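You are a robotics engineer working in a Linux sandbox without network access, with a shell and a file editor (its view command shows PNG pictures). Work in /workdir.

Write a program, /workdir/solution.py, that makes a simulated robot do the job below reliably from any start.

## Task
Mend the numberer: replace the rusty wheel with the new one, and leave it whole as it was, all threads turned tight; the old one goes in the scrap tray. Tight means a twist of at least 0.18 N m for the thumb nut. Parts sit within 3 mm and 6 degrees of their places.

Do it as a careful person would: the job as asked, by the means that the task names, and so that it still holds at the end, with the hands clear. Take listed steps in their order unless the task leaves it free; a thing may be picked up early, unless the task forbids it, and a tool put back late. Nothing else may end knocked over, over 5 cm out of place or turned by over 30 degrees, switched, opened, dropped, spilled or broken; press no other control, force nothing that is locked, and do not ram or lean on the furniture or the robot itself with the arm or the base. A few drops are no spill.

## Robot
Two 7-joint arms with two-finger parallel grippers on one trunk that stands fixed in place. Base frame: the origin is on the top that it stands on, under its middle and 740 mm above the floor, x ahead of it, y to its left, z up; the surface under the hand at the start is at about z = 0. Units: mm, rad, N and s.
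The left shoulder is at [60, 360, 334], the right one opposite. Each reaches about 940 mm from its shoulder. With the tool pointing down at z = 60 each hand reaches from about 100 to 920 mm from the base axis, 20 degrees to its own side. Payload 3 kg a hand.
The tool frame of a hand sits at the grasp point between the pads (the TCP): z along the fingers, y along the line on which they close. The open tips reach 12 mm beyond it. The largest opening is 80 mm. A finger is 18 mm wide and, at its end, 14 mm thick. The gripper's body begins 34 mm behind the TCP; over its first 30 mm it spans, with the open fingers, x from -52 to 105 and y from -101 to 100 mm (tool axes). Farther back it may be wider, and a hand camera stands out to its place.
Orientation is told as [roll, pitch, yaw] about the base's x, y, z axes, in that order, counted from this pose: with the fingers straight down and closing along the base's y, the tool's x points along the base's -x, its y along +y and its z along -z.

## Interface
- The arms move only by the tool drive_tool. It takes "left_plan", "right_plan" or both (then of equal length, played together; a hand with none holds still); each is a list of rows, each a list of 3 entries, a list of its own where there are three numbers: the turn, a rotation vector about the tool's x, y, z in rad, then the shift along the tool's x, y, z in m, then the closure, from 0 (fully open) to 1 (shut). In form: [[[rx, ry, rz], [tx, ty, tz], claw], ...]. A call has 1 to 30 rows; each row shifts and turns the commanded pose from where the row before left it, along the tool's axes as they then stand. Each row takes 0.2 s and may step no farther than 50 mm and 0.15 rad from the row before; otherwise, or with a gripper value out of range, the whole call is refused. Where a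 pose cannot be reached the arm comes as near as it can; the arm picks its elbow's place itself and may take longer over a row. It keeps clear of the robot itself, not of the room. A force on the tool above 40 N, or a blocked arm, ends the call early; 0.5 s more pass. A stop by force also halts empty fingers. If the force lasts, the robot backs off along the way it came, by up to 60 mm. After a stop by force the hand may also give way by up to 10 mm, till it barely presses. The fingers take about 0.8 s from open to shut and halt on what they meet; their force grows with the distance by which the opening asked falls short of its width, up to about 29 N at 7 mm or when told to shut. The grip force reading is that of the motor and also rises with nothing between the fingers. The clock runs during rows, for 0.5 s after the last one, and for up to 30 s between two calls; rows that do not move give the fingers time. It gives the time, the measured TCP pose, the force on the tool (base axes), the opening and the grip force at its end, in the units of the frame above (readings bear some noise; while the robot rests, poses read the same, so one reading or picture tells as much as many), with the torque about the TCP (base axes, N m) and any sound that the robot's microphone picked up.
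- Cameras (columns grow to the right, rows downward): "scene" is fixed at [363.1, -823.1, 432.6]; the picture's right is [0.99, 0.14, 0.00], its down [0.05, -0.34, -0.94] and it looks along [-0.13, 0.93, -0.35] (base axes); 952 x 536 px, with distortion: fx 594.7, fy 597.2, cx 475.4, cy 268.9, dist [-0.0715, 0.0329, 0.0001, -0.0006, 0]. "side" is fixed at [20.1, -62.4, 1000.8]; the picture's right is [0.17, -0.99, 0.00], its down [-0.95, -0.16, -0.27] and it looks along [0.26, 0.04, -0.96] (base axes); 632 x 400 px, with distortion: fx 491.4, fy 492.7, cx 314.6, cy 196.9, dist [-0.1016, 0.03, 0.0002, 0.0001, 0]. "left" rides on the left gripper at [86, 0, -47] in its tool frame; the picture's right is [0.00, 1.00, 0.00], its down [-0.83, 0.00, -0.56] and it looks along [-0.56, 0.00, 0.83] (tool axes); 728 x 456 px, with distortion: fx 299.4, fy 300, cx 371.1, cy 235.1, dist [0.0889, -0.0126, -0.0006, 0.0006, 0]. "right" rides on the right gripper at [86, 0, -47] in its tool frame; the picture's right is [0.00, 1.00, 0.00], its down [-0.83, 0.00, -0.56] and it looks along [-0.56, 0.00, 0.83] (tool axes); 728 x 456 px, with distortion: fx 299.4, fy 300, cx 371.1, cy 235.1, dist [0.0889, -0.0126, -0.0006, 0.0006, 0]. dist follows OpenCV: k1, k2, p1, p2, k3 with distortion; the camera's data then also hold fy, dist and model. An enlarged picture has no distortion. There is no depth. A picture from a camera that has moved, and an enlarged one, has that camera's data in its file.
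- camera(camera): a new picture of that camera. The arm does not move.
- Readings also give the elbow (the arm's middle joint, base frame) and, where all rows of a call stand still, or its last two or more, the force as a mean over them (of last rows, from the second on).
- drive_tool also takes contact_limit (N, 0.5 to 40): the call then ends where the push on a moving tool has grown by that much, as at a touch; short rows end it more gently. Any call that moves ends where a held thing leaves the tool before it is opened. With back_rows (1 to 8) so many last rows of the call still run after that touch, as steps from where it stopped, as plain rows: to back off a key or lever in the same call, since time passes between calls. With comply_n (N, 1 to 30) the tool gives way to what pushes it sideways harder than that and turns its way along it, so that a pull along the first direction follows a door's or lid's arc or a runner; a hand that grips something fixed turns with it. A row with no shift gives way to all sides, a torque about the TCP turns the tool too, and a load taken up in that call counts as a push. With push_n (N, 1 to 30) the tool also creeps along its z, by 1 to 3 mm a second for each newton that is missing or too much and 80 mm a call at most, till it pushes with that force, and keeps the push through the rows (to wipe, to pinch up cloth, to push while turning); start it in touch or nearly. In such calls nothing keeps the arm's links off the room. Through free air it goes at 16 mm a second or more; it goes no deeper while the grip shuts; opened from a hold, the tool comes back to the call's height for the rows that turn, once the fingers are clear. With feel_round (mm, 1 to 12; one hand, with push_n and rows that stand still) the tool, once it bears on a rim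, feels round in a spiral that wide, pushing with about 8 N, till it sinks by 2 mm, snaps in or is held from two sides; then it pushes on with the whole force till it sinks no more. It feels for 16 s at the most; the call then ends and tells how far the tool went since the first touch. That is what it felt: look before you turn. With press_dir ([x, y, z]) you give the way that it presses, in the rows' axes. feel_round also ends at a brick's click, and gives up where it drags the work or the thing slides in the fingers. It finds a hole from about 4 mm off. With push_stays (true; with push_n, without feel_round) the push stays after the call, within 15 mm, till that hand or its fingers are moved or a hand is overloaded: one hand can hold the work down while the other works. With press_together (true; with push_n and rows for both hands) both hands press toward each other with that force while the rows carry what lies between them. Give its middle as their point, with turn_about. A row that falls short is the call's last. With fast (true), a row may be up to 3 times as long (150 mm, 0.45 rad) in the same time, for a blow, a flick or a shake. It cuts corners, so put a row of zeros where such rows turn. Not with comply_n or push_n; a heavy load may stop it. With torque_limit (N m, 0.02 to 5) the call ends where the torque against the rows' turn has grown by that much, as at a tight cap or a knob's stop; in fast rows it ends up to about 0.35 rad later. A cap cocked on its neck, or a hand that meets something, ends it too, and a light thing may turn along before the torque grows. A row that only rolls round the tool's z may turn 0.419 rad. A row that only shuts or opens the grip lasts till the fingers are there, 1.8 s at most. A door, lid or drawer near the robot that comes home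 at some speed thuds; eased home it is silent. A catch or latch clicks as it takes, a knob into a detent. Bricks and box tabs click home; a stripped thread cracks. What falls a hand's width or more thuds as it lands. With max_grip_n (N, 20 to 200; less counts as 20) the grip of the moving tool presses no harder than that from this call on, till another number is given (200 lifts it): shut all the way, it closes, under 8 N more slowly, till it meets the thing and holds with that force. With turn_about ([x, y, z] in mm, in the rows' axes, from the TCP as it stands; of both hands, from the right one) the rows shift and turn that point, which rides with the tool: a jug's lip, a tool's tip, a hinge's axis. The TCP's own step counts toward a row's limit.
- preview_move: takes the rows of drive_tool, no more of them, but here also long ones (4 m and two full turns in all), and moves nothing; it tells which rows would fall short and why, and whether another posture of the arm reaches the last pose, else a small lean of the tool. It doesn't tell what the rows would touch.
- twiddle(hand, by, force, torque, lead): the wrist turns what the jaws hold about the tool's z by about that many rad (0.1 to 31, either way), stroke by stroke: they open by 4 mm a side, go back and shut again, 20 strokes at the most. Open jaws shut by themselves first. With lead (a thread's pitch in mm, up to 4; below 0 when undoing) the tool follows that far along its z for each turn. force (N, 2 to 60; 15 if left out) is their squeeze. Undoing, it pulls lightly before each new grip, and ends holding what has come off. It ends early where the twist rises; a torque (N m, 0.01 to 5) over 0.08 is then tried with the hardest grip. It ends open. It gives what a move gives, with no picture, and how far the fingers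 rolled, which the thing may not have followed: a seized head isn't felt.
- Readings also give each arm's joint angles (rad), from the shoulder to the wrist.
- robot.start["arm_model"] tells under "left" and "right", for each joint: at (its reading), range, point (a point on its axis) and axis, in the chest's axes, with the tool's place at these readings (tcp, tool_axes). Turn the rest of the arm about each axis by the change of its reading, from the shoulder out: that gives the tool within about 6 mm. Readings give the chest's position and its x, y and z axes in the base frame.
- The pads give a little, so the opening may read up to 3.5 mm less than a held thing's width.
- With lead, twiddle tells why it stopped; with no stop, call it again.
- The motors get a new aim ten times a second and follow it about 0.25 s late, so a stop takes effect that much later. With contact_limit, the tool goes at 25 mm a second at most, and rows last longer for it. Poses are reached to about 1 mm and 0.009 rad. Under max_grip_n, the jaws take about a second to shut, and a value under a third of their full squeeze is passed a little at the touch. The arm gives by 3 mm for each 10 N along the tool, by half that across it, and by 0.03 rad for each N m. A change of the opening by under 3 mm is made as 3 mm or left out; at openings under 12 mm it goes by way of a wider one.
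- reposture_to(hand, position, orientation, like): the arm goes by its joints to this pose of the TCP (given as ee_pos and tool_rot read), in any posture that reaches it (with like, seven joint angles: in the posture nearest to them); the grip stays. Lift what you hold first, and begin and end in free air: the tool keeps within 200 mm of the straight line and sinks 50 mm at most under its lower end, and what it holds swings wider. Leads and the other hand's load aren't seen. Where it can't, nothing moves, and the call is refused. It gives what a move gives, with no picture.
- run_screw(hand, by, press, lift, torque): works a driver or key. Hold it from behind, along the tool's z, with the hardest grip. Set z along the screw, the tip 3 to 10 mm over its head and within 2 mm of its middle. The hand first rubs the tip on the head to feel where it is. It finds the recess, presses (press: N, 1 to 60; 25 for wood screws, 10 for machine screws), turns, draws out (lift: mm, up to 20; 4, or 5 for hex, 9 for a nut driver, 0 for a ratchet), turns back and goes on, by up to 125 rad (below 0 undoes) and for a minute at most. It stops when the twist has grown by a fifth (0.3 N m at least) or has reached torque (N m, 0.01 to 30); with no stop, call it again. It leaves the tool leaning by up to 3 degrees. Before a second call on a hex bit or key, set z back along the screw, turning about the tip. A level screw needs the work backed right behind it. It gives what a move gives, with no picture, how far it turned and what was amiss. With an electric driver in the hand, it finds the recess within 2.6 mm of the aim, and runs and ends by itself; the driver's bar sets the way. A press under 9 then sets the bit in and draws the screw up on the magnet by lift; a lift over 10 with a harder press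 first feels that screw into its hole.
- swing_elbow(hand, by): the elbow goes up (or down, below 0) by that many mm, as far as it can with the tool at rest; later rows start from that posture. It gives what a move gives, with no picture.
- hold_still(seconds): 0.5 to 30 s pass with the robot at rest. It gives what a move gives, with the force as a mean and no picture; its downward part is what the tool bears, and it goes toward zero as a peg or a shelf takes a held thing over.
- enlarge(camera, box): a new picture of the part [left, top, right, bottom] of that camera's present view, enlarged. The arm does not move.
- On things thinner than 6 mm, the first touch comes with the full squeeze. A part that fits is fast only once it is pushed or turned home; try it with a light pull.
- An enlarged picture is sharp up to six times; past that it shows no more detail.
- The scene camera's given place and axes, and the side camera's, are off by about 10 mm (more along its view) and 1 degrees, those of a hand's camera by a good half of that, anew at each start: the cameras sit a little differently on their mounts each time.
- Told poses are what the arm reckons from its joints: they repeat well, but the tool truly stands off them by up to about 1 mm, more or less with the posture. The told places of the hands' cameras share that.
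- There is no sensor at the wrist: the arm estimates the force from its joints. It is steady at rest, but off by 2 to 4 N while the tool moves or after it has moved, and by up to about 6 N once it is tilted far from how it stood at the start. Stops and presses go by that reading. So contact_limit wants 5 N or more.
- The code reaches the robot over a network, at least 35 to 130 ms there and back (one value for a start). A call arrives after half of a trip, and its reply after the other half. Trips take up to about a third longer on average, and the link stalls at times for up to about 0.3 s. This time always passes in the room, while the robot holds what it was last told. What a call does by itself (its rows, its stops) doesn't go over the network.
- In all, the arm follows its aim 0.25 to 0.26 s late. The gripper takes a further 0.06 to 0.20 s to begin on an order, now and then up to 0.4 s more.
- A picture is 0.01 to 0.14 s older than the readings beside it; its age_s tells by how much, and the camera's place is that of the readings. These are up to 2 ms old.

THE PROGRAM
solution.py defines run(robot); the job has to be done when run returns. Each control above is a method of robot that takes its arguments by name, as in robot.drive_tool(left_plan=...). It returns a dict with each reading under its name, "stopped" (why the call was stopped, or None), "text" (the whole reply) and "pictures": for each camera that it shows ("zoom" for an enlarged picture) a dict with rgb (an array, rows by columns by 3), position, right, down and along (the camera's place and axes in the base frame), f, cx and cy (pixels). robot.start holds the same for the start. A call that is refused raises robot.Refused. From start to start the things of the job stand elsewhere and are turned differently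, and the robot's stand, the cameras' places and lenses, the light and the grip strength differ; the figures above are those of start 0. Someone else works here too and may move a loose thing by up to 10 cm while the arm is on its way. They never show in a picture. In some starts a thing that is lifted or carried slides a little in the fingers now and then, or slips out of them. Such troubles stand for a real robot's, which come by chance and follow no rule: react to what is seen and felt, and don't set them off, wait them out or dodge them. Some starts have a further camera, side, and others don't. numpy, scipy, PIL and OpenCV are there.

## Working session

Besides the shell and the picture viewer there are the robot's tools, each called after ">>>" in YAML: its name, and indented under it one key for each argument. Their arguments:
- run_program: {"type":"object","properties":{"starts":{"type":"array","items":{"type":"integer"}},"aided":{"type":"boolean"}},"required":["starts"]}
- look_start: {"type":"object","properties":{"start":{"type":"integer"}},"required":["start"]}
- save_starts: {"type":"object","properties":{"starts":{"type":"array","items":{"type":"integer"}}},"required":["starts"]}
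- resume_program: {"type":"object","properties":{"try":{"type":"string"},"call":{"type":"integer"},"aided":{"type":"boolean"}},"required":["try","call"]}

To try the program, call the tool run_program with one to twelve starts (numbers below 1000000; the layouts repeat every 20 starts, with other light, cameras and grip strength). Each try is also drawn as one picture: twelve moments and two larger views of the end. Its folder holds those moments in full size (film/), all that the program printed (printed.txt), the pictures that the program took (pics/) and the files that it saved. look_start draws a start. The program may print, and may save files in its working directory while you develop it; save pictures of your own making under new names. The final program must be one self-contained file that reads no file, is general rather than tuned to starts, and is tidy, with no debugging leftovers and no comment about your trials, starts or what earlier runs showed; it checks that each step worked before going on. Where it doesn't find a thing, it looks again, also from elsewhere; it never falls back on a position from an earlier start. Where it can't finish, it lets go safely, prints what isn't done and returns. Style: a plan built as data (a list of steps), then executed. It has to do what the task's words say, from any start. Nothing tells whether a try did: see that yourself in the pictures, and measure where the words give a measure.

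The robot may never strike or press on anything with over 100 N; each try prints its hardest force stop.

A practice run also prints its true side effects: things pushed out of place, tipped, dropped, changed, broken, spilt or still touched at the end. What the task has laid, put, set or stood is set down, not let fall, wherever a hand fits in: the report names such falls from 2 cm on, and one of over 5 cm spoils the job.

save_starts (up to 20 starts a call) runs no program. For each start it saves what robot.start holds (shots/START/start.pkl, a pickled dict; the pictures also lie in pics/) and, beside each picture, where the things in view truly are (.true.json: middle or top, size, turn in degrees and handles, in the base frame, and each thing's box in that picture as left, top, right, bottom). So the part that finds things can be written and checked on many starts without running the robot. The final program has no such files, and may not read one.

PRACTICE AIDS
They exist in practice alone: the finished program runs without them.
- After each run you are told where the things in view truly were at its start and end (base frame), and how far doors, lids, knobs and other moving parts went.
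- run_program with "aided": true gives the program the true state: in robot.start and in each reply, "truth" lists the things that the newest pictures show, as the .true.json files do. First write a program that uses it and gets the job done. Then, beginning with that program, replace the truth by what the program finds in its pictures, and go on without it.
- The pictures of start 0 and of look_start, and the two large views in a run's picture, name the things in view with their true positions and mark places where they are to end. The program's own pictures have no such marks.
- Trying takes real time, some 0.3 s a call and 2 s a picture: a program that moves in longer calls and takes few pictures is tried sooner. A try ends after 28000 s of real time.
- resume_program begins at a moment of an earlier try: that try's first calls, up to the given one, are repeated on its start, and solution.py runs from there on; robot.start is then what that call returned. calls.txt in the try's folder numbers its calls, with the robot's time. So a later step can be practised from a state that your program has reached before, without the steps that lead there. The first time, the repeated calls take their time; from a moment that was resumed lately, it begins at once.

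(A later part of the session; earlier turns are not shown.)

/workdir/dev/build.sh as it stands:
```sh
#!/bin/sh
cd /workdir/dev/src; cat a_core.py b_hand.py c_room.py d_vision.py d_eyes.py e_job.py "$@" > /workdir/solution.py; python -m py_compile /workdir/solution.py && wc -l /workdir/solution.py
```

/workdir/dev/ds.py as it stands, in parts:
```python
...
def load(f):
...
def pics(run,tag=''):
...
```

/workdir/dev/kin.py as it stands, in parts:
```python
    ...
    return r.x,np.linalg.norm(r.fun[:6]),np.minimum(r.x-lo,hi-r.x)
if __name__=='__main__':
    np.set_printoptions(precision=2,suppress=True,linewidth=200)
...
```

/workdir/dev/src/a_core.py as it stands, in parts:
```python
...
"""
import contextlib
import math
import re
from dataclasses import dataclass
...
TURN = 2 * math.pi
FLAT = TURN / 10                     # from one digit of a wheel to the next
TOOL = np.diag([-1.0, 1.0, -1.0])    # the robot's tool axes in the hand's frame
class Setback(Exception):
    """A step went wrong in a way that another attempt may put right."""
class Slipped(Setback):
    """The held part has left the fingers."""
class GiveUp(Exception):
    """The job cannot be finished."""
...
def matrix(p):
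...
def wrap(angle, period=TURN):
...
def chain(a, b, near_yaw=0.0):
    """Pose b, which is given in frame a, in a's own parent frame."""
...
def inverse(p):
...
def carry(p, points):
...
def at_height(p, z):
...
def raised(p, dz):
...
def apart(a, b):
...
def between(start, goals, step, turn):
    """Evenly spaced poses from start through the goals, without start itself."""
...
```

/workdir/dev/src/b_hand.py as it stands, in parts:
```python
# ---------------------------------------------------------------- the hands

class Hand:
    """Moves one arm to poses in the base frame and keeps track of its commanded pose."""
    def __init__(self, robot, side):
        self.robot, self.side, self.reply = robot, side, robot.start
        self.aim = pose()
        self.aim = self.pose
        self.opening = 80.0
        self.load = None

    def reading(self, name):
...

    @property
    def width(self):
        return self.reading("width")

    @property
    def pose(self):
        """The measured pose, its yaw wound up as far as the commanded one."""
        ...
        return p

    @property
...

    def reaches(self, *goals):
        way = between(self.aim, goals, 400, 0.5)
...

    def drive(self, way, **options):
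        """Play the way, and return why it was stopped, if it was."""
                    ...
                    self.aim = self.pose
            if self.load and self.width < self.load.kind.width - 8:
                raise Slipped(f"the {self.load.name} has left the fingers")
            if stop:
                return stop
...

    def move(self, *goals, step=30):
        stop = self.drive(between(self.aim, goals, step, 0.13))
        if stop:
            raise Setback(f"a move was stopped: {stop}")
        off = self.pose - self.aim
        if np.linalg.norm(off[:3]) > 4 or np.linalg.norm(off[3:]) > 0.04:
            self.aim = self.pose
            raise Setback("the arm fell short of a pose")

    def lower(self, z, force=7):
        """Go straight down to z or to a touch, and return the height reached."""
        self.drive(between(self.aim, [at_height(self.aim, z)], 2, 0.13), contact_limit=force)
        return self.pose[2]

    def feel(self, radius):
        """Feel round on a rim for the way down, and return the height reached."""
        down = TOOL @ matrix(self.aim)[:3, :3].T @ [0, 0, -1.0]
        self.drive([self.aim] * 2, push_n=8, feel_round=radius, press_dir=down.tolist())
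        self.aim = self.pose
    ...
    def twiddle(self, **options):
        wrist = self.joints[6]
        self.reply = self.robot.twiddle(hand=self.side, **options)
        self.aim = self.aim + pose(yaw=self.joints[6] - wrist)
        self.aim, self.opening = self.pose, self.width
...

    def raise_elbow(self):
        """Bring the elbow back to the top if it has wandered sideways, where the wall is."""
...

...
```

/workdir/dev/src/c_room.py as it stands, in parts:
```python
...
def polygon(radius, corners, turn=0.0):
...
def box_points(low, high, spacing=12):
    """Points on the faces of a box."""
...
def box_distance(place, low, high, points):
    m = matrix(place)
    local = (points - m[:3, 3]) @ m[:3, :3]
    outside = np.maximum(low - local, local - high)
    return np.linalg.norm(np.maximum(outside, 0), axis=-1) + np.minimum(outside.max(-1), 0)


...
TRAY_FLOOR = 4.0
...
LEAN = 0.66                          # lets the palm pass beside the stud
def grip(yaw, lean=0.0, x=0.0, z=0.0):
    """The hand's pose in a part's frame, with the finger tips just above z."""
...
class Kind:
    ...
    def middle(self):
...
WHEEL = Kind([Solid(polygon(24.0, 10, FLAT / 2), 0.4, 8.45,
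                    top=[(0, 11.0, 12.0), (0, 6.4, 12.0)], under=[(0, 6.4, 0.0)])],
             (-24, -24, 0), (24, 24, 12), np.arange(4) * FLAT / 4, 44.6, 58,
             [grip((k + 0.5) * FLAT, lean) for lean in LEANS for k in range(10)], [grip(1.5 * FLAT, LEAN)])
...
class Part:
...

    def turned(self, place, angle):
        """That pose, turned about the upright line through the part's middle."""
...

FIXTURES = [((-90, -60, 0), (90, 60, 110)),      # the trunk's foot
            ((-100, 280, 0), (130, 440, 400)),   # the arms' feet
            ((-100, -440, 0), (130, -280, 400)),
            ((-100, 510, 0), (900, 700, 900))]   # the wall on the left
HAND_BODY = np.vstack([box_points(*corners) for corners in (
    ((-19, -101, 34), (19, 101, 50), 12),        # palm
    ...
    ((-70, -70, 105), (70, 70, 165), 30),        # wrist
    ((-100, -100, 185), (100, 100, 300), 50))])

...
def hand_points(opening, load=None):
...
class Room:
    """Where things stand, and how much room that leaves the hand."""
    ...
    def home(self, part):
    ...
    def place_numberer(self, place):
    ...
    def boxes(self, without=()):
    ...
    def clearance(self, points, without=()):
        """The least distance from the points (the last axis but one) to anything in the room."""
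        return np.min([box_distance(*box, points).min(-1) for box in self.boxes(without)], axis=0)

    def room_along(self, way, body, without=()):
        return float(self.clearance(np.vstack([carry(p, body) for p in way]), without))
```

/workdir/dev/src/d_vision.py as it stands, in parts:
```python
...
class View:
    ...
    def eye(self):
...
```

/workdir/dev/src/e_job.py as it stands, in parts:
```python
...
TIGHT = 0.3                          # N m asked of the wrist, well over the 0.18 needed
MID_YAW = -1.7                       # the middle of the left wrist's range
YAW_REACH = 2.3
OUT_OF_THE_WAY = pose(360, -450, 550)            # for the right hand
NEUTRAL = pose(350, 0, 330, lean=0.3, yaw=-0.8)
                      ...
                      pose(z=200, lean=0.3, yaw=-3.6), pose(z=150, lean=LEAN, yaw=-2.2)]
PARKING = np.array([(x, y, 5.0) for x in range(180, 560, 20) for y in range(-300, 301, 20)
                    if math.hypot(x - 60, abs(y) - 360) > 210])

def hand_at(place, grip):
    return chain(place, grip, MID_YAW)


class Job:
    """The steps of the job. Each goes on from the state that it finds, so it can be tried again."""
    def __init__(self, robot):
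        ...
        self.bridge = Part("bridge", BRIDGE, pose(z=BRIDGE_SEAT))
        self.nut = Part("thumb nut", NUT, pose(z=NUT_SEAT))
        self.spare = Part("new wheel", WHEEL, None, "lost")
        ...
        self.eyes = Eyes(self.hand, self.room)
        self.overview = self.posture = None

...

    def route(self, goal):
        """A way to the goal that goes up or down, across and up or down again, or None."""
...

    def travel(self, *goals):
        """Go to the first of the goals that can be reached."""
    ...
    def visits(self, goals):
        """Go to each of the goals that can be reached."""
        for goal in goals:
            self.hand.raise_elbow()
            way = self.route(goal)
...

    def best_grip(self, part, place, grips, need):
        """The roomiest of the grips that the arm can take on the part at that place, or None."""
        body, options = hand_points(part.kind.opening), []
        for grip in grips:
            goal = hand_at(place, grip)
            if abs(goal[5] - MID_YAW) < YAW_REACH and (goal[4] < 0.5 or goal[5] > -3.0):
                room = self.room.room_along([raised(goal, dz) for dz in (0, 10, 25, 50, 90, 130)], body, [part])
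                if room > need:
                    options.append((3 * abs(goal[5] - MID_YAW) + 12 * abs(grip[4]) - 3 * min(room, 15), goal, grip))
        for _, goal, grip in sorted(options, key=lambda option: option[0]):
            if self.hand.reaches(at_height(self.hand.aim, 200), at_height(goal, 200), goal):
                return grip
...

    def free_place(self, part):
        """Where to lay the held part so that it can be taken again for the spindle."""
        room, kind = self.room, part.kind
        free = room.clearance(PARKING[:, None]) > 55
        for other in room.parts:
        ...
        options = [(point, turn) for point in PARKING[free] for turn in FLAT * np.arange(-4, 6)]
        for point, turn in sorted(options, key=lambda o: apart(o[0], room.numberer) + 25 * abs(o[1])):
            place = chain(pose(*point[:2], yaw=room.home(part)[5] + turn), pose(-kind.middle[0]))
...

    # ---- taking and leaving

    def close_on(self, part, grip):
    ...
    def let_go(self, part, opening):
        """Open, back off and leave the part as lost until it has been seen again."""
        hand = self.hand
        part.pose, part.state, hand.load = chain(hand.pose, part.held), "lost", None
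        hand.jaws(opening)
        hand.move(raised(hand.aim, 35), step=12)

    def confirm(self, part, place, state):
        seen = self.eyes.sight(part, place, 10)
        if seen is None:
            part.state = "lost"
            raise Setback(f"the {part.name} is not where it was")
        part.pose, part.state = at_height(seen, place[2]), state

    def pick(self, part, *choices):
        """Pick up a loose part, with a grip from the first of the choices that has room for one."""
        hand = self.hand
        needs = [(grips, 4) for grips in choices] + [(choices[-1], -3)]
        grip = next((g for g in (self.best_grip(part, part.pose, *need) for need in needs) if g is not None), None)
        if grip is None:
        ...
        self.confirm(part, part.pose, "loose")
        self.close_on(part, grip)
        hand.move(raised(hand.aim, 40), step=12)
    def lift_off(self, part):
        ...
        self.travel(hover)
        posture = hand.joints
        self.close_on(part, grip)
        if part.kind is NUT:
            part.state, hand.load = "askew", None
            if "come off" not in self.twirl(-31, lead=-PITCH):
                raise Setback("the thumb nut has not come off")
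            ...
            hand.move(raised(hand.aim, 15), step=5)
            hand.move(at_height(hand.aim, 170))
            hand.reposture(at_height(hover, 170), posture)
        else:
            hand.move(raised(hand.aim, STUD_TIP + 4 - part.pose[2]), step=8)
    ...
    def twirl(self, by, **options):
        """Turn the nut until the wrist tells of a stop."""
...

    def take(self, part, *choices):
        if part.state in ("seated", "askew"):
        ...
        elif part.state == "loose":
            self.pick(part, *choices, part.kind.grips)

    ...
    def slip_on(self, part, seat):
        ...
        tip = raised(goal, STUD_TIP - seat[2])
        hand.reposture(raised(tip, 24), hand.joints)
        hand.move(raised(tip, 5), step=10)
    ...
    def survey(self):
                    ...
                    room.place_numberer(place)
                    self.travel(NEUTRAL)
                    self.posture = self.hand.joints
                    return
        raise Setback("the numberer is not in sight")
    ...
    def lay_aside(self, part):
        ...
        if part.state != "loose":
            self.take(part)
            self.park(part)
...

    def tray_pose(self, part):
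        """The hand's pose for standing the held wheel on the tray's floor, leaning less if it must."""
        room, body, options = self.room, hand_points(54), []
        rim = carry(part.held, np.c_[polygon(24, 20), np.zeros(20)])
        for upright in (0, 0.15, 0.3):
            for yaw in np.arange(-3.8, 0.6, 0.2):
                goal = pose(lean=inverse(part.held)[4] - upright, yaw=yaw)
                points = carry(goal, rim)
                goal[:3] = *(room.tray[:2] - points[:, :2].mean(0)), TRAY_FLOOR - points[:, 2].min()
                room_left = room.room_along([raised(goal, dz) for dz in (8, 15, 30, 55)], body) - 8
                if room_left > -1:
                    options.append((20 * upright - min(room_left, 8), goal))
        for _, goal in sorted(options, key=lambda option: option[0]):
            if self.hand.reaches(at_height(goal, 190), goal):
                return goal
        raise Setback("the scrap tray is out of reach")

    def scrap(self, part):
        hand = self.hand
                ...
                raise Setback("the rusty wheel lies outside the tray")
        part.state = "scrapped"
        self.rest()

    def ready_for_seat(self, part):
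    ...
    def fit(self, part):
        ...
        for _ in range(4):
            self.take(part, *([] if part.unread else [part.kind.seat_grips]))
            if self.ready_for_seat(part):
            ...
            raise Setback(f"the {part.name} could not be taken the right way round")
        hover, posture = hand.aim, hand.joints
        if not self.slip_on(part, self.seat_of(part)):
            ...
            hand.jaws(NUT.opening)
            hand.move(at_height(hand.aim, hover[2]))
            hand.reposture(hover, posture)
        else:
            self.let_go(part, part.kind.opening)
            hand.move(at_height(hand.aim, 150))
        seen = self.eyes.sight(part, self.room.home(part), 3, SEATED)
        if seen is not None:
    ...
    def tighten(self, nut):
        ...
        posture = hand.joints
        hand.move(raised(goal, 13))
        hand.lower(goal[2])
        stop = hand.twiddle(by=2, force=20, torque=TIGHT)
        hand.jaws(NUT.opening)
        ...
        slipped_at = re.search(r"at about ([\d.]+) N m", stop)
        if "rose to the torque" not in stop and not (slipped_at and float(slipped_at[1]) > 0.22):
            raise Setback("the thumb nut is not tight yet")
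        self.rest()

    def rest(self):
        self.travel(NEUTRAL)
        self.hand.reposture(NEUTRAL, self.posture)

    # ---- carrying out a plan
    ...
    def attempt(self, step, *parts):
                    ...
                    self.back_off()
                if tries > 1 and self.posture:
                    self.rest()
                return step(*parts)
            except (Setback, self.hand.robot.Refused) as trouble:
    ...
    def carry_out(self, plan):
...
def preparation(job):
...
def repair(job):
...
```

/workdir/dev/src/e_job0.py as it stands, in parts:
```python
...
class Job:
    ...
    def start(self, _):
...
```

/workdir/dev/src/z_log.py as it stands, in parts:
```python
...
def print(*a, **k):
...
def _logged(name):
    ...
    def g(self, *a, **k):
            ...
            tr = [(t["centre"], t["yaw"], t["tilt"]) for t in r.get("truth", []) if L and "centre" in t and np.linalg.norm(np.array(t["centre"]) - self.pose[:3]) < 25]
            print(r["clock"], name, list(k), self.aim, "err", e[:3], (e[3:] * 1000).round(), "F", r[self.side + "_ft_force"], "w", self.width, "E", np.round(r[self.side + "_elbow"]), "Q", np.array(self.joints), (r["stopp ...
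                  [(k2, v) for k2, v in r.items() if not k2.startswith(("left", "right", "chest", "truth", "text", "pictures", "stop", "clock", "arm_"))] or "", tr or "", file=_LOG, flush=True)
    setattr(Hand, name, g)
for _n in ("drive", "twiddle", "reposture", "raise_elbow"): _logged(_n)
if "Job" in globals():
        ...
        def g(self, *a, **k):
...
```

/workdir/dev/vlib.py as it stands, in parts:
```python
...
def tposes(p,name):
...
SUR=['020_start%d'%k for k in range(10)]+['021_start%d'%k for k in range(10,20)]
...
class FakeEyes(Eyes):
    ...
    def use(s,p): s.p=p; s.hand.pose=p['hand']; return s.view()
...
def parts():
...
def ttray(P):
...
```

```bash
cd /workdir/dev; cp -r src src_v1; python - <<'E'
s=open('src/b_hand.py').read()
arm='''# ---------------------------------------------------------------- the arms

class Arm:
    """The postures of an arm that keep its elbow on top, and so away from the wall."""

    def __init__(self, start, side):
        model, chest = start["arm_model"][side], np.array(start["chest axes"])
        self.zero, self.limits = np.array(model["at"]), np.array(model["range"])
        self.limits[5, 0] = 0.1      # a straight wrist would make the elbow swing out
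        self.points = model["point"] @ chest + start["chest position"]
        self.axes = model["axis"] @ chest / np.linalg.norm(model["axis"], axis=1)[:, None]
        self.tcp = model["tcp"] @ chest + start["chest position"]
        self.hand_axes = Rotation.from_matrix((model["tool_axes"] @ chest).T @ TOOL).as_matrix()

    def links(self, joints):
        """Each joint's point and axis, and the hand's place and axes."""
        turn, shift, points, axes = np.eye(3), np.zeros(3), [], []
        for point, axis, angle in zip(self.points, self.axes, joints - self.zero):
            points.append(turn @ point + shift)
            axes.append(turn @ axis)
            turn = turn @ cv2.Rodrigues(axis * angle)[0]
            shift = points[-1] - turn @ point
        return np.array(points), np.array(axes), turn @ self.tcp + shift, turn @ self.hand_axes

    def posture(self, goal, margin=0.0):
        """The joint angles for the hand's pose, or None if they come within margin of a limit."""
        x, y, _ = carry(goal, (0, 0, 200)) - self.points[0]
        joints = np.array([-math.atan2(y, x), 0.3, 0, 2.2, 0, 1.2, goal[5] - math.atan2(y, x)])
        wanted = matrix(goal)[:3, :3]
        for _ in range(20):
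            points, axes, tcp, hand_axes = self.links(joints)
            miss = np.r_[goal[:3] - tcp, 300 * cv2.Rodrigues(wanted @ hand_axes.T)[0][:, 0]]
            if np.linalg.norm(miss) < 1:
                inside = np.minimum(joints - self.limits[:, 0], self.limits[:, 1] - joints)
                return joints if inside.min() > margin and joints[3] > 0.7 else None
            slopes = np.c_[np.cross(axes, tcp - points), 300 * axes].T * [1, 1, 0, 1, 1, 1, 1]
            step = np.linalg.lstsq(slopes, miss, rcond=None)[0]
            joints = joints + step / max(1, 2 * np.abs(step).max())
        return None

    def forearm(self, joints):
        """Points on the line from the elbow to the wrist."""
        return np.linspace(*self.links(joints)[0][3:5], 7)


'''
s=s.replace("# ---------------------------------------------------------------- the hands\n\n",arm)
open('src/b_hand.py','w').write(s)
E
cat > t18.py <<'E'
from vlib import *
S=pickle.load(open('/workdir/shots/0/start.pkl','rb')); A=Arm(S,'left'); rng=np.random.default_rng(0)
t=time.time(); print(A.posture(pose(350,0,330,lean=.3,yaw=-.8)),A.posture(pose(465,200,87,lean=.66,yaw=-2.6)),time.time()-t)
def rnd(): return pose(rng.uniform(170,520),rng.uniform(-350,380),rng.uniform(60,260),lean=rng.choice([0,.4,.66]),yaw=rng.uniform(-4,.6))
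P=np.array([[0,0,-12],[0,100,34],[0,-100,34],[-100,0,40],[52,0,34]])
for step,turn in ((100,.5),(80,.4),(60,.4)):
  dev=[];jump=[];none=0
  for i in range(150):
    a,b=rnd(),rnd(); b[2]=a[2]
    if A.posture(a,.15) is None or A.posture(b,.15) is None: continue
    W=[a]+between(a,[b],step,turn); Q=[A.posture(p) for p in W]
    if any(q is None for q in Q): none+=1; continue
    for k in range(len(W)-1):
        _,_,t,R=A.links((Q[k]+Q[k+1])/2); dev.append(np.linalg.norm(P@R.T+t-carry((W[k]+W[k+1])/2,P),axis=1).max()); jump.append(np.abs(Q[k]-Q[k+1])[:6].max())
  dev,jump=np.array(dev),np.array(jump); print(step,turn,len(dev),none,np.percentile(dev,[50,90,99,100]),np.percentile(jump,[50,90,99,100]),[dev[jump<j].max().round(1) for j in (.3,.4,.5,.7)])
for q in ([0.1,.37,.82,2.24,-.45,.68,-1.92],):
    q=np.array(q); _,_,t,R=A.links(q); q2=A.posture(pose(*t)); print(t,q2,A.links((q+q2)/2)[2]-t)
E
python t18.py
```

```text
[ 0.88 -0.07  0.    2.12  0.02  1.4   0.07] [ 0.45  0.2   0.    2.58 -1.65  0.54 -0.6 ] 0.0033881664276123047
100 0.5 322 1 [ 2.19  4.45  9.44 11.68] [0.21 0.36 0.68 0.94] [np.float64(6.2), np.float64(9.1), np.float64(9.5), np.float64(9.7)]
80 0.4 433 1 [ 1.45  2.66  4.51 13.33] [0.17 0.27 0.43 0.8 ] [np.float64(4.6), np.float64(4.6), np.float64(7.4), np.float64(7.4)]
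60 0.4 472 0 [1.11 1.97 4.55 6.21] [0.15 0.25 0.42 0.7 ] [np.float64(4.5), np.float64(6.2), np.float64(6.2), np.float64(6.2)]
[386.21 -73.15 153.24] [ 0.93  0.25 -0.    2.25 -0.    0.64  0.93] [ -4.98   5.32 -17.58]
```

```bash
cd /workdir/dev; cat > sub.py <<'E'
def sub(f,*pairs):
    s=open('/workdir/dev/src/'+f).read()
    for a,b in pairs:
        if isinstance(a,tuple):
            i=s.index(a[0]); j=s.index(a[1],i) if a[1] else len(s); s=s[:i]+b+s[j:]
        else:
            assert s.count(a)==1,(f,a,s.count(a)); s=s.replace(a,b)
    open('/workdir/dev/src/'+f,'w').write(s)
E
python - <<'E'
from sub import sub
sub('b_hand.py',
(("    def reaches(self","    def drive(self"),'''    def check_load(self):
        if self.load and self.width < self.load.kind.width - 8:
            raise Slipped(f"the {self.load.name} has left the fingers")

    def check_arrival(self, stop):
        off = self.pose - self.aim
        if stop or np.linalg.norm(off[:3]) > 4 or np.linalg.norm(off[3:]) > 0.04:
            self.aim = self.aim if stop else self.pose
            raise Setback(f"a move fell short ({stop})")

'''),
('''            if self.load and self.width < self.load.kind.width - 8:
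                raise Slipped(f"the {self.load.name} has left the fingers")
            if stop:''','''            self.check_load()
            if stop:'''),
(("    def move(self","    def lower(self"),'''    def move(self, *goals, step=30):
        """Go through the goals in straight lines."""
        self.check_arrival(self.drive(between(self.aim, goals, step, 0.13)))

    def reposture(self, goal):
        """Go to a goal close by, joint by joint, ending with the elbow on top."""
        joints = self.arm.posture(goal)
        if joints is None:
            raise Setback("a pose is out of reach")
        self.reply = self.robot.reposture_to(hand=self.side, position=goal[:3].tolist(),
                                             orientation=wrap(goal[3:]).tolist(), like=joints.tolist())
        self.aim = goal
        if self.reply["stopped"]:
            self.aim = self.pose
        self.check_load()
        self.check_arrival(self.reply["stopped"])

'''),
(("    def raise_elbow",None),"\n"),
('''        self.robot, self.side, self.reply = robot, side, robot.start
''','''        self.robot, self.side, self.reply = robot, side, robot.start
        self.arm = Arm(robot.start, side)
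'''),
('''    @property
    def joints(self):
        return list(self.reading("joint angles"))

''',''),
('wrist = self.joints[6]','wrist = self.reading("joint angles")[6]'),('pose(yaw=self.joints[6] - wrist)','pose(yaw=self.reading("joint angles")[6] - wrist)'))
sub('c_room.py',("((-100, -100, 185), (100, 100, 300), 50))])","((-45, -45, 190), (45, 45, 290), 45))])"),
("FIXTURES = [((-90, -60, 0), (90, 60, 110)),      # the trunk's foot","FIXTURES = [((-90, -60, 0), (90, 60, 110)),      # the trunk\n            ((-25, -25, 0), (25, 25, 900)),"))
sub('e_job.py',
("YAW_REACH = 2.3\n",""),
(("PARKING =","\n\ndef hand_at"),"PARKING = np.array([(x, y, 5.0) for x in range(160, 600, 25) for y in range(-350, 401, 25)])\n"),
("        self.overview = self.posture = None","        self.overview = None"),
(("    def route(self","    def travel(self"),'''    def in_reach(self, way, margin=0.0):
        """Whether the arm can take all the poses with its forearm clear of the room."""
        arm = self.hand.arm
        postures = (arm.posture(p, margin) for p in way)
        return all(joints is not None and self.room.clearance(arm.forearm(joints)) > 80 for joints in postures)

    def route(self, goal):
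        """The poses of a level way from above or below the hand to above or below the goal, or None."""
        hand, start = self.hand, self.hand.aim
        body = hand_points(hand.width, hand.load)

        def room(*corners):
            return self.room.room_along(between(corners[0], corners, 15, 0.12), body)

        if not self.in_reach([goal], 0.08):
            return None
        margins = [min(14, room(end) - 3) for end in (start, goal)]
        heights = sorted({start[2], goal[2], 70, 110, 150, 200, 260, 330, 400},
                         key=lambda z: (round(abs(z - start[2]) + abs(z - goal[2])), -z))
        for z in (z for z in heights if z >= min(start[2], goal[2])):
            a, b = at_height(start, z), at_height(goal, z)
            if room(start, a) > margins[0] and room(b, goal) > margins[1]:
                for corners in ([b], [np.r_[NEUTRAL[:2], z, NEUTRAL[3:5], (a[5] + b[5]) / 2], b]):
                    way = between(a, corners, 80, 0.4)
                    if room(a, *corners) > 16 and self.in_reach(way):
                        return [a, *way]
        return None

'''),
(("        for goal in goals:\n            self.hand.raise_elbow()","    def best_grip"),'''        hand = self.hand
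        for goal in goals:
            way = self.route(goal)
            if way is not None:
                hand.move(way[0])
                for p in way[1:]:
                    hand.reposture(p)
                hand.move(goal)
                yield goal

'''),
(("        for grip in grips:\n            goal = hand_at(place, grip)","    def free_place"),'''        for grip in grips:
            way = [raised(hand_at(place, grip), dz) for dz in (0, 10, 25, 50, 90, 140)]
            room = self.room.room_along(way, body, [part])
            if room > need and self.in_reach(way[::5], 0.15):
                options.append((3 * abs(way[0][5] - MID_YAW) + 12 * abs(grip[4]) - 3 * min(room, 15), grip))
        return min(options, key=lambda option: option[0])[1] if options else None

'''),
(("        for point, turn in sorted(options","    # ---- taking"),'''        options.sort(key=lambda option: apart(option[0], room.numberer) + 25 * abs(option[1]))
        now = [inverse(part.held)]
        for then, need in ((kind.seat_grips, 15), (kind.seat_grips, 6), (now, 15), (now, 6))[2 * part.unread:]:
            for point, turn in options:
                place = chain(pose(*point[:2], yaw=room.home(part)[5] + turn), pose(-kind.middle[0]))
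                if all(self.best_grip(part, place, grips, need) is not None for grips in (now, then)):
                    return place
        raise GiveUp("there is no free place on the table")

'''),
("        posture = hand.joints\n        self.close_on(part, grip)","        self.close_on(part, grip)"),
('''            hand.move(at_height(hand.aim, 170))
            hand.reposture(at_height(hover, 170), posture)
''','''            self.unwind(hover)
'''),
('''    def take(self, part''','''    def unwind(self, goal):
        """After turning the nut, lift the hand and bring the arm back to the goal's posture."""
        self.hand.move(at_height(self.hand.aim, 200))
        self.hand.reposture(at_height(goal, 200))

    def take(self, part'''),
("hand.reposture(raised(tip, 24), hand.joints)","hand.reposture(raised(tip, 24))"),
('''                    self.travel(NEUTRAL)
                    self.posture = self.hand.joints
''',''),
("        hover, posture = hand.aim, hand.joints","        hover = hand.aim"),
('''            hand.move(at_height(hand.aim, hover[2]))
            hand.reposture(hover, posture)
        else:
            self.let_go(part, part.kind.opening)
            hand.move(at_height(hand.aim, 150))
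''','''            self.unwind(hover)
        else:
            self.let_go(part, part.kind.opening)
        hand.move(at_height(hand.aim, 150))
'''),
("        posture = hand.joints\n        hand.move(raised(goal, 13))","        hand.move(raised(goal, 13))"),
("stop = hand.twiddle(by=2, force=20, torque=TIGHT)","stop = self.twirl(4, torque=TIGHT)"),
('''        hand.move(raised(hand.aim, 35), step=12)
        hand.reposture(raised(goal, 35), posture)
''','''        self.unwind(goal)
'''),
('''            raise Setback("the thumb nut is not tight yet")
        self.rest()

    def rest(self):
        self.travel(NEUTRAL)
        self.hand.reposture(NEUTRAL, self.posture)
''','''            raise Setback("the thumb nut is not tight yet")
        self.travel(NEUTRAL)
'''),
('''        part.state = "scrapped"
        self.rest()
''','''        part.state = "scrapped"
'''),
('''                if tries > 1 and self.posture:
                    self.rest()
''','''                if tries > 1:
                    self.travel(NEUTRAL)
'''),
(("                if room_left > -1:","    def scrap"),'''                if room_left > -1 and self.in_reach([goal, raised(goal, 150)], 0.15):
                    options.append((20 * upright - min(room_left, 8) + abs(yaw - self.hand.aim[5]), goal))
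        if not options:
            raise Setback("the scrap tray is out of reach")
        return min(options, key=lambda option: option[0])[1]

'''),
("for yaw in np.arange(-3.8, 0.6, 0.2):","for yaw in np.arange(-3.8, 1.0, 0.2):"))
sub('b_hand.py',('''        self.check_arrival(self.drive(between(self.aim, goals, step, 0.13)))''','''        if not all(np.allclose(goal, self.aim) for goal in goals):
            self.check_arrival(self.drive(between(self.aim, goals, step, 0.13)))'''))
sub('z_log.py',('("drive", "twiddle", "reposture", "raise_elbow")','("drive", "twiddle", "reposture")'),("np.array(self.joints)",'np.array(self.reading("joint angles"))'))
E
cat > mock.py <<'E'
"""Planning only: perfect motion, true places."""
from vlib import *
import collections,io
exec(compile(open('/workdir/dev/src/e_job.py').read(),'e_job','exec'))
LAY=pickle.load(open('lay.pkl','rb')) if os.path.exists('lay.pkl') else None
if LAY is None:
    LAY=[]
    for run in SUR:
        P=pics(run,'survey'); E=FakeEyes(Room(parts())); V=[E.use(p) for p in P]
        sp=[q for p in P for q in tposes(p,'wheel') if q[2]<3]
        LAY.append(dict(leaflet=E.find_leaflet(*V),N=pose(*tposes(P[0],'thumb nut')[0][:2]),tray=ttray(P),spare=sp[0]))
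    pickle.dump(LAY,open('lay.pkl','wb'))
S=pickle.load(open('/workdir/shots/0/start.pkl','rb'))
class Robot:
    start=S
    class Refused(Exception): pass
class MHand(Hand):
    calls=0
    def __init__(s,robot,side):
        s.robot,s.side=robot,side; s.arm=Arm(S,side); s.aim=pose(*S[side+'_ee_pos']); s.opening=80.; s.load=None; s.w=80.
    pose=property(lambda s:s.aim); width=property(lambda s:s.w)
    def drive(s,way,**k):
        s.aim=way[-1]; W.calls+=1; W.tick(s); s.check_load()
    def reposture(s,goal):
        if s.arm.posture(goal) is None: raise Setback('a pose is out of reach')
        s.drive([goal])
    def lower(s,z,force=7):
        s.drive([at_height(s.aim,z+(2 if s.load and z>30 else 4 if s.load else 0))]); return s.aim[2]
    def jaws(s,o):
        s.opening=s.w=o
        if W.carried: W.true[W.carried]=chain(s.aim,W.rel); W.carried=None
        if o==0:
            p=min(W.true,key=lambda p:np.linalg.norm(carry(W.true[p],p.kind.middle)-s.aim[:3])); s.w=p.kind.width; W.carried=p; W.rel=chain(inverse(s.aim),W.true[p])
        return s.w
    def twiddle(s,by,**k):
        if by>0: W.carried=None; W.true[W.job.nut]=W.job.room.home(W.job.nut)
        return 'come off' if by<0 else 'rose to the torque'
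class World:
    def __init__(w,job,L,rng,events):
        w.job,w.L,w.rng,w.calls,w.carried,w.events,w.log=job,L,rng,0,None,events,[]
        w.true={p:chain(L['N'],p.seat) for p in job.room.parts if p.seat is not None}; w.true[job.spare]=pose(*L['spare'][:2],yaw=rng.uniform(0,TURN)); w.tray=L['tray']
        w.sights=0
    def spot(w,part,near,r):
        room=Room([Part('',p.kind,None,'loose',q) for p,q in w.true.items() if p is not part]); room.numberer,room.tray,room.leaflet=w.L['N'],w.tray,w.L['leaflet']
        for _ in range(500):
            a=w.rng.uniform(0,TURN); d=w.rng.uniform(r/3,r); q=pose(near[0]+d*math.cos(a),near[1]+d*math.sin(a),yaw=w.rng.uniform(0,TURN))
            if room.clearance(carry(q,box_points(part.kind.low,part.kind.high)))>GAP and np.abs(carry(inverse(w.tray),q[:3])[:2]).max()>60: return q
        return w.true[part]
    def tick(w,h):
        if w.carried and h.load and h.aim[2]>90 and w.events and w.rng.random()<.02 and (apart(h.aim,w.L['N'])>40):
            w.events-=1; p=w.carried; w.true[p]=w.spot(p,h.aim,60); w.carried=None; h.w=0; w.log.append(('slip',p.name,w.true[p][[0,1,5]].round(1).tolist()))
class MEyes:
    def __init__(s,hand,room): s.hand,s.room=hand,room
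    def view(s,*a): return None
    def find_leaflet(s,*a): return W.L['leaflet']
    def find_numberer(s,v): return W.L['N']
    def find_tray(s,v): return W.tray
    def calibrate(s,v): W.views=len(v); return W.L['N']
    def read_stack(s,v,wheels): wheels[2].rusty=True; return True
    def blur(s,part,place):
        q=W.true[part].copy()
        if part.kind is WHEEL: q[5]=place[5]+wrap(q[5]-place[5],FLAT)
        return q
    def sight(s,part,place,radius,spread=None):
        if part.state=='loose' and W.events and W.rng.random()<.15:
            W.events-=1; W.true[part]=W.spot(part,W.true[part],100); W.log.append(('moved',part.name,W.true[part][[0,1,5]].round(1).tolist()))
        return s.blur(part,place) if apart(W.true[part],place)<radius else None
    def on_spindle(s,part): return None
    def search(s,part,v): return s.blur(part,pose())
    def in_hand(s,part):
        if part.unread and inverse(part.held)[4]<.3: part.held,part.unread=W.rel.copy(),False
        return True
Hand,Eyes=MHand,MEyes
GAP=float(os.environ.get('GAP',15))
def one(k,seed,events,verbose=False):
    global W
    job=Job(Robot); W=World(job,LAY[k],np.random.default_rng(seed*100+k),events); out=io.StringIO(); t=time.time()
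    with contextlib.redirect_stdout(sys.stdout if verbose else out): ok=job.carry_out(preparation(job)) and job.carry_out(repair(job))
    bad=[l[:70] for l in out.getvalue().splitlines() if 'has left' not in l and 'not where' not in l]
    good=ok and all(apart(W.true[p],W.L['N'])<1 and abs(wrap(W.true[p][5]-math.pi))<.1 for p in job.wheels[3:]+[job.spare])
    if bad or not good or W.views<7 or verbose: print(k,seed,'OK' if good else 'FAIL',W.calls,W.views,'%.0fs'%(time.time()-t),W.log,dict(collections.Counter(bad)),flush=True)
    return good,W.calls,time.time()-t
if __name__=='__main__':
    R=np.array([one(k,seed,int(sys.argv[1])) for seed in range(int(sys.argv[2]),int(sys.argv[3])) for k in range(20)]); print('mean',R.mean(0),'max',R.max(0))
E
python mock.py 0 0 1
```

```text
7 0 FAIL 170 8 8s [] {'Again, as the scrap tray is out of reach.': 8, 'Not done, as the scrap tray is out of reach: scrap the rusty wheel; pu': 1}
8 0 FAIL 172 8 10s [] {'Again, as the scrap tray is out of reach.': 8, 'Not done, as the scrap tray is out of reach: scrap the rusty wheel; pu': 1}
19 0 FAIL 199 7 14s [] {'Again, as the scrap tray is out of reach.': 8, 'Not done, as the scrap tray is out of reach: scrap the rusty wheel; pu': 1}
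mean [  0.85 225.05   7.01] max [  1.   279.    19.81]
```

```bash
cd /workdir/dev; cat > t19.py <<'E'
from mock import *
import mock
for k in (7,19):
    job=Job(Robot); r=job.room; L=LAY[k]; r.tray,r.leaflet=L['tray'],L['leaflet']; r.place_numberer(L['N']); print(k,r.tray,r.leaflet[0])
    held=inverse(WHEEL.seat_grips[0]); rim = carry(held, np.c_[polygon(24, 20), np.zeros(20)]); body=hand_points(54)
    for upright in (0,.15,.3):
      for yaw in np.arange(-3.8,1.5,.4):
        goal = pose(lean=.66 - upright, yaw=yaw); points = carry(goal, rim); goal[:3] = *(r.tray[:2] - points[:, :2].mean(0)), TRAY_FLOOR - points[:, 2].min()
        left = r.room_along([raised(goal, dz) for dz in (8, 15, 30, 55)], body) - 8
        Q=[job.hand.arm.posture(p) for p in (goal,raised(goal,150))]
        if left>-3: print(upright,round(yaw,1),round(left,1),*[(q,r.clearance(job.hand.arm.forearm(q)).round()) if q is not None else None for q in Q])
E
python t19.py | sed 's/array//g;s/np.float64//g'
```

```text
7 [217.   212.     0.     0.     0.    -1.52] [482.2  -44.95   0.     0.    -1.05  -0.09]
0.15 0.2 -1.9 (([0.66, 0.18, 0.  , 2.94, 0.83, 0.52, 0.03]), (90.0)) (([ 0.51, -0.54, -0.  ,  3.02,  0.37,  1.08,  0.47]), (77.0))
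0.3 -3.0 1.8 (([ 0.7 ,  0.15,  0.  ,  2.97, -2.25,  0.35, -0.05]), (83.0)) None
0.3 -2.2 -0.0 (([ 0.7 ,  0.14, -0.  ,  2.99, -1.47,  0.36, -0.03]), (79.0)) None
0.3 -1.8 -2.4 (([ 0.71,  0.14,  0.  ,  3.  , -1.08,  0.36, -0.01]), (77.0)) None
0.3 -1.4 -1.4 (([ 0.72,  0.13,  0.  ,  3.01, -0.68,  0.36, -0.  ]), (75.0)) None
0.3 -1.0 -1.8 (([ 0.74,  0.13,  0.  ,  3.01, -0.26,  0.36,  0.  ]), (73.0)) (([ 0.8 , -0.59,  0.  ,  3.03, -0.08,  1.06, -0.14]), (61.0))
0.3 -0.6 3.5 (([ 0.77,  0.13, -0.  ,  3.01,  0.17,  0.36, -0.  ]), (72.0)) (([ 0.72, -0.59, -0.  ,  3.03,  0.05,  1.06,  0.09]), (64.0))
0.3 -0.2 5.1 (([ 0.79,  0.13, -0.  ,  3.01,  0.59,  0.36, -0.  ]), (73.0)) None
0.3 0.2 5.2 (([0.8 , 0.14, 0.  , 3.  , 0.99, 0.36, 0.01]), (75.0)) None
0.3 0.6 6.3 (([0.81, 0.14, 0.  , 2.99, 1.39, 0.36, 0.03]), (76.0)) None
0.3 1.0 -0.8 (([0.81, 0.14, 0.  , 2.98, 1.77, 0.36, 0.04]), (78.0)) None
19 [295.   358.     0.     0.     0.    -0.98] [365.78 -42.01   0.    -0.    -1.05  -0.11]
0.15 0.6 0.5 (([-0.06,  0.21, -0.  ,  2.87,  0.48,  0.56,  0.06]), (134.0)) (([-0.14, -0.4 , -0.  ,  2.91,  0.24,  1.11,  0.3 ]), (113.0))
0.3 -3.8 -2.5 None None
0.3 -3.4 0.6 None None
0.3 -3.0 6.2 None None
0.3 -2.6 5.7 (([-0.04,  0.18,  0.  ,  2.91, -2.56,  0.31, -0.09]), (125.0)) None
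0.3 -2.2 5.4 (([-0.06,  0.17, -0.  ,  2.93, -2.15,  0.33, -0.11]), (121.0)) None
0.3 -1.8 1.8 (([-0.05,  0.16,  0.  ,  2.94, -1.75,  0.35, -0.11]), (118.0)) None
0.3 -1.4 -2.4 (([-0.04,  0.16, -0.  ,  2.95, -1.35,  0.36, -0.09]), (116.0)) None
0.3 -1.0 -0.3 (([-0.02,  0.15,  0.  ,  2.96, -0.96,  0.38, -0.07]), (115.0)) None
0.3 -0.6 -2.5 (([-0.01,  0.15,  0.  ,  2.96, -0.56,  0.38, -0.04]), (115.0)) (([ 0.11, -0.54, -0.  ,  3.  , -0.2 ,  1.01, -0.36]), (92.0))
0.3 -0.2 1.3 (([ 0.  ,  0.15, -0.  ,  2.96, -0.18,  0.39, -0.01]), (115.0)) (([ 0.04, -0.51,  0.  ,  2.98, -0.06,  1.03, -0.11]), (98.0))
0.3 0.2 5.7 (([0.01, 0.15, 0.  , 2.96, 0.2 , 0.39, 0.02]), (115.0)) (([-0.03, -0.51,  0.  ,  2.98,  0.07,  1.03,  0.12]), (98.0))
0.3 0.6 6.0 (([ 0.02,  0.15, -0.  ,  2.96,  0.58,  0.38,  0.04]), (115.0)) (([-0.1 , -0.54,  0.  ,  3.  ,  0.2 ,  1.01,  0.37]), (92.0))
0.3 1.0 -0.1 (([0.04, 0.15, 0.  , 2.96, 0.97, 0.38, 0.07]), (115.0)) None
```

```bash
cd /workdir/dev; python - <<'E'
from sub import sub
sub('b_hand.py',("return joints if inside.min() > margin and joints[3] > 0.7 else None","inside[3] = min(4 * inside[3], joints[3] - 0.6)     # the elbow may fold nearly all the way\n                return joints if inside.min() > margin else None"))
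sub('c_room.py',(("FIXTURES = [","HAND_BODY = np"),'''FIXTURES = [((-90, -60, 0), (90, 60, 110)), ((-25, -25, 0), (25, 25, 900)),          # the trunk
            *(((-100, y - 80, 0), (130, y + 80, 140)) for y in (-360, 360)),         # the arms' feet
            *(((0, y - 58, 0), (118, y + 58, 400)) for y in (-360, 360)),
            ((-100, 510, 0), (900, 700, 900))]                                       # the wall on the left
'''))
sub('e_job.py',(("        for upright in (0, 0.15, 0.3):","        if not options:\n            raise Setback(\"the scrap"),'''        for x, y, upright, yaw in itertools.product((0, -22, 22), (0, -12, 12), (0, 0.15, 0.3), np.arange(-3, 1, 0.25)):
            goal = pose(lean=inverse(part.held)[4] - upright, yaw=yaw)
            points = carry(goal, rim)
            goal[:3] = carry(room.tray, (x, y, TRAY_FLOOR)) - [*points[:, :2].mean(0), points[:, 2].min()]
            if self.in_reach([goal, raised(goal, 60)], 0.2):
                room_left = room.room_along([raised(goal, dz) for dz in (8, 15, 30, 55)], body) - 8
                if room_left > -1:
                    options.append((20 * upright + 0.08 * math.hypot(x, y) - min(room_left, 6), goal))
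'''))
sub('a_core.py',("import contextlib\n","import contextlib\nimport itertools\n"))
E
(python mock.py 0 0 2 > o1.txt & python mock.py 2 2 4 > o2.txt; wait); cat o1.txt o2.txt
```

```text
Still running in the background as job /tmp/bash_jobs.1000/89c277a33b4a (pid 4546).
```

```bash
cd /workdir/dev; cat o1.txt o2.txt; uptime; ps aux | grep mock.py | head -3
```

```text
0 2 FAIL 301 8 23s [('moved', 'thumb nut', [131.4, -91.1, 5.6]), ('moved', 'thumb nut', [125.0, -11.9, 4.9])] {'Again, as there is no room to take the thumb nut.': 6, 'Not done, as there is no room to take the thumb nut: put on the thumb ': 1}
8 2 FAIL 273 8 14s [('slip', 'bridge', [412.0, -100.7, 5.4])] {'Again, as there is no room to take the bridge.': 7, 'Not done, as there is no room to take the bridge: put on the bridge; p': 1}
10 2 FAIL 431 8 29s [('slip', 'thumb nut', [339.0, -179.3, 1.9]), ('moved', 'new wheel', [111.9, -143.0, 4.5])] {'Again, as the new wheel could not be taken the right way round.': 7, 'Not done, as the new wheel could not be taken the right way round: put': 1}
17 2 FAIL 246 8 14s [('slip', 'bridge', [406.2, -164.8, 5.4]), ('moved', 'bridge', [473.7, -174.6, 1.9])] {'Again, as there is no room to take the bridge.': 7, 'Not done, as there is no room to take the bridge: put on the bridge; p': 1}
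19 2 FAIL 584 7 68s [('slip', 'wheel 5', [287.9, 146.1, 5.9]), ('moved', 'wheel 5', [181.8, 173.0, 3.7])] {'Again, as the wheel 5 could not be taken the right way round.': 7, 'Not done, as the wheel 5 could not be taken the right way round: put o': 1}
10 3 FAIL 292 8 26s [('slip', 'bridge', [404.6, -221.4, 4.9]), ('moved', 'new wheel', [151.1, -220.0, 3.4])] {'Again, as there is no room to take the bridge.': 8, 'Not done, as there is no room to take the bridge: put on the bridge; p': 1}
 18:43:42 up  2:09,  0 users,  load average: 2.02, 1.83, 1.22
agent     4688  0.0  0.0   4320  2632 ?        S    18:43   0:00 grep mock.py
```

```bash
cd /workdir/dev; pkill -f mock.py; cat o1.txt; tail -n +7 o2.txt; python - <<'E'
from sub import sub
sub('c_room.py',('''    def turned(self, place''','''    @property
    def good_grips(self):
        """The grips that suit its next step: a leaning one for the tray, an upright one to read digits."""
        if self.rusty or self.unread:
            return [g for g in self.kind.grips if abs(g[4] - LEAN * self.rusty) < 0.1]
        return self.kind.seat_grips

    def turned(self, place'''),
('''    m = matrix(place)
    local = (points - m[:3, 3]) @ m[:3, :3]
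    outside = np.maximum(low - local, local - high)
    return np.linalg.norm(np.maximum(outside, 0), axis=-1) + np.minimum(outside.max(-1), 0)
''','''    m = matrix(place)
    local = m[:3, :3].T @ (points - m[:3, 3]).T
    outside = np.maximum(np.c_[list(low)] - local, local - np.c_[list(high)])
    return np.sqrt((np.maximum(outside, 0) ** 2).sum(0)) + np.minimum(outside.max(0), 0)
'''),
('''        """The least distance from the points (the last axis but one) to anything in the room."""
        return np.min([box_distance(*box, points).min(-1) for box in self.boxes(without)], axis=0)
''','''        """The distance from each of the points to the nearest thing in the room."""
        return np.min([box_distance(*box, points) for box in self.boxes(without)], axis=0)
'''),
("for p in way]), without))","for p in way]), without).min())"))
sub('e_job.py',
("self.room.clearance(arm.forearm(joints)) > 80 for","self.room.clearance(arm.forearm(joints)).min() > 80 for"),
("room.clearance(PARKING[:, None]) > 55","room.clearance(PARKING) > 55"),
("((kind.seat_grips, 15), (kind.seat_grips, 6), (now, 15), (now, 6))[2 * part.unread:]:","((part.good_grips, 15), (part.good_grips, 6), (now, 15), (now, 6)):"),
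('''    def pick(self, part, *choices):
        """Pick up a loose part, with a grip from the first of the choices that has room for one."""
        hand = self.hand
        needs = [(grips, 4) for grips in choices] + [(choices[-1], -3)]
''','''    def pick(self, part):
        """Pick up a loose part, with a good grip if there is room for one."""
        hand = self.hand
        needs = (part.good_grips, 4), (part.kind.grips, 4), (part.kind.grips, -3)
'''),
("    def take(self, part, *choices):","    def take(self, part):"),("self.pick(part, *choices, part.kind.grips)","self.pick(part)"),
("self.take(part, *([] if part.unread else [part.kind.seat_grips]))","self.take(part)"))
s=open('mock.py').read().replace("part.kind.high)))>GAP","part.kind.high))).min()>GAP"); open('mock.py','w').write(s)
E
cat > t20.py <<'E'
import cProfile,pstats,mock
cProfile.run('mock.one(10,2,2)','prof'); pstats.Stats('prof').sort_stats('cumtime').print_stats(22)
E
OMP_NUM_THREADS=1 python t20.py | cut -c1-150 | grep -v '^$'
```

```text
19 3 FAIL 275 7 39s [('moved', 'wheel 4', [144.8, 146.9, 1.8]), ('moved', 'wheel 4', [103.9, 115.1, 6.1])] {'Again, as there is no room to take the wheel 4.': 6, 'Not done, as there is no room to take the wheel 4: put on the wheel 4;': 1}
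mean [  0.82 276.73  15.01] max [  1.   584.    67.65]
Sat Dec 26 18:44:42 2026    prof
         5853505 function calls (5853348 primitive calls) in 8.980 seconds
   Ordered by: cumulative time
   List reduced from 317 to 22 due to restriction <22>
   ncalls  tottime  percall  cumtime  percall filename:lineno(function)
        1    0.000    0.000    8.980    8.980 {built-in method builtins.exec}
        1    0.000    0.000    8.980    8.980 <string>:1(<module>)
        1    0.000    0.000    8.980    8.980 /workdir/dev/mock.py:75(one)
        2    0.000    0.000    8.978    4.489 e_job:419(carry_out)
       15    0.000    0.000    8.978    0.599 e_job:406(attempt)
     2374    0.078    0.000    5.632    0.002 c_room:222(clearance)
1244/1122    0.003    0.000    5.568    0.005 {built-in method builtins.all}
    61308    2.664    0.000    5.275    0.000 c_room:68(box_distance)
     1222    0.016    0.000    4.296    0.004 c_room:226(room_along)
        1    0.000    0.000    3.810    3.810 e_job:312(scrap)
        1    0.015    0.015    3.686    3.686 e_job:296(tray_pose)
      683    0.004    0.000    3.250    0.005 e_job:36(in_reach)
     1945    0.007    0.000    3.244    0.002 e_job:40(<genexpr>)
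      445    0.009    0.000    3.225    0.007 e_job:81(best_grip)
        6    0.002    0.000    3.148    0.525 e_job:182(park)
        6    0.015    0.002    2.868    0.478 e_job:91(free_place)
      850    0.003    0.000    2.610    0.003 e_job:104(<genexpr>)
        7    0.000    0.000    2.600    0.371 e_job:343(fit)
        5    0.000    0.000    2.267    0.453 e_job:277(lay_aside)
       44    0.000    0.000    2.052    0.047 {built-in method builtins.next}
       77    0.001    0.000    1.748    0.023 e_job:69(visits)
     1423    0.146    0.000    1.629    0.001 b_hand:25(posture)
```

```bash
cd /workdir/dev; python - <<'E'
from sub import sub
sub('e_job.py',(("    def tray_pose(self","    def scrap"),'''    def tray_pose(self, part):
        """The hand's pose for standing the held wheel on the tray's floor, tipped a little if it must be."""
        room, body = self.room, hand_points(54)
        rim = carry(part.held, np.c_[polygon(24, 20), np.zeros(20)])
        yaws = sorted(np.arange(-3, 1, 0.25), key=lambda yaw: abs(yaw - self.hand.aim[5]))
        for need, y, x, tip, yaw in itertools.product((12, 7), (0, -12, 12), (0, -22, 22), (0, 0.15, 0.3, -0.25), yaws):
            goal = pose(lean=inverse(part.held)[4] - tip, yaw=yaw)
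            points = carry(goal, rim)
            goal[:3] = carry(room.tray, (x, y, TRAY_FLOOR)) - [*points[:, :2].mean(0), points[:, 2].min()]
            if (room.room_along([raised(goal, dz) for dz in (8, 15, 30, 55)], body) > need
                    and self.in_reach([goal, raised(goal, 60)], 0.2)):
                return goal
        raise Setback("the scrap tray is out of reach")

'''))
E
./build.sh z_log.py; (OMP_NUM_THREADS=1 timeout 500 python mock.py 0 0 1 > o1.txt & OMP_NUM_THREADS=1 timeout 500 python mock.py 1 1 2 > o2.txt; wait); cat o1.txt o2.txt
```

```text
1456 /workdir/solution.py
mean [  1.   233.4    2.95] max [  1.   290.     9.82]
19 1 FAIL 480 7 289s [('moved', 'new wheel', [264.8, -288.3, 3.3])] {'Again, as the new wheel could not be taken the right way round.': 7, 'Not done, as the new wheel could not be taken the right way round: put': 1}
mean [  0.95 265.5   17.73] max [  1.   480.   288.89]
```

```bash
cd /workdir/dev; cat > t20.py <<'E'
import mock,sys,numpy as np
J=mock.Job; fp=J.free_place; n=[0]
def f(self,part):
    r=fp(self,part); print('park',part.name,part.unread,'grip',mock.inverse(part.held)[[4,5]],'hand',self.hand.aim,'->',r[[0,1,5]],flush=True); n[0]+=1
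    if n[0]>8: sys.exit()
    return r
J.free_place=f
mock.one(*map(int,sys.argv[1:]),True)
E
OMP_NUM_THREADS=1 python t20.py 19 1 1
```

```text
park thumb nut False grip [0. 0.] hand [235.  25. 200.   0.   0.   0.] -> [ 285. -150.    0.]
park bridge False grip [0. 0.] hand [256.   25.  150.1   0.    0.    0. ] -> [ 164. -175.    0.]
park wheel 5 False grip [0.66 0.94] hand [233.25  22.6  153.1    0.     0.66  -2.2 ] -> [260. 150.   0.]
park wheel 4 False grip [0.66 0.94] hand [233.25  22.6  153.1    0.     0.66  -2.2 ] -> [160.   200.    -1.88]
park new wheel True grip [ 0.4  -1.57] hand [213.51 -83.73  55.66  -0.     0.4   -1.85] -> [ 235.   -275.      2.51]
park new wheel False grip [0.   0.94] hand [ 235.   -275.     53.1    -0.     -0.     -2.83] -> [ 260.   -250.     -3.14]
park new wheel False grip [0.   0.94] hand [ 260.  -250.    53.1    0.     0.    -2.2] -> [ 260.   -250.     -3.14]
park new wheel False grip [0.   0.94] hand [ 260.  -250.    53.1    0.     0.    -2.2] -> [ 260.   -250.     -3.14]
Again, as the new wheel could not be taken the right way round.
park new wheel False grip [0.   0.94] hand [ 260.  -250.    53.1    0.     0.    -2.2] -> [ 260.   -250.     -3.14]
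```

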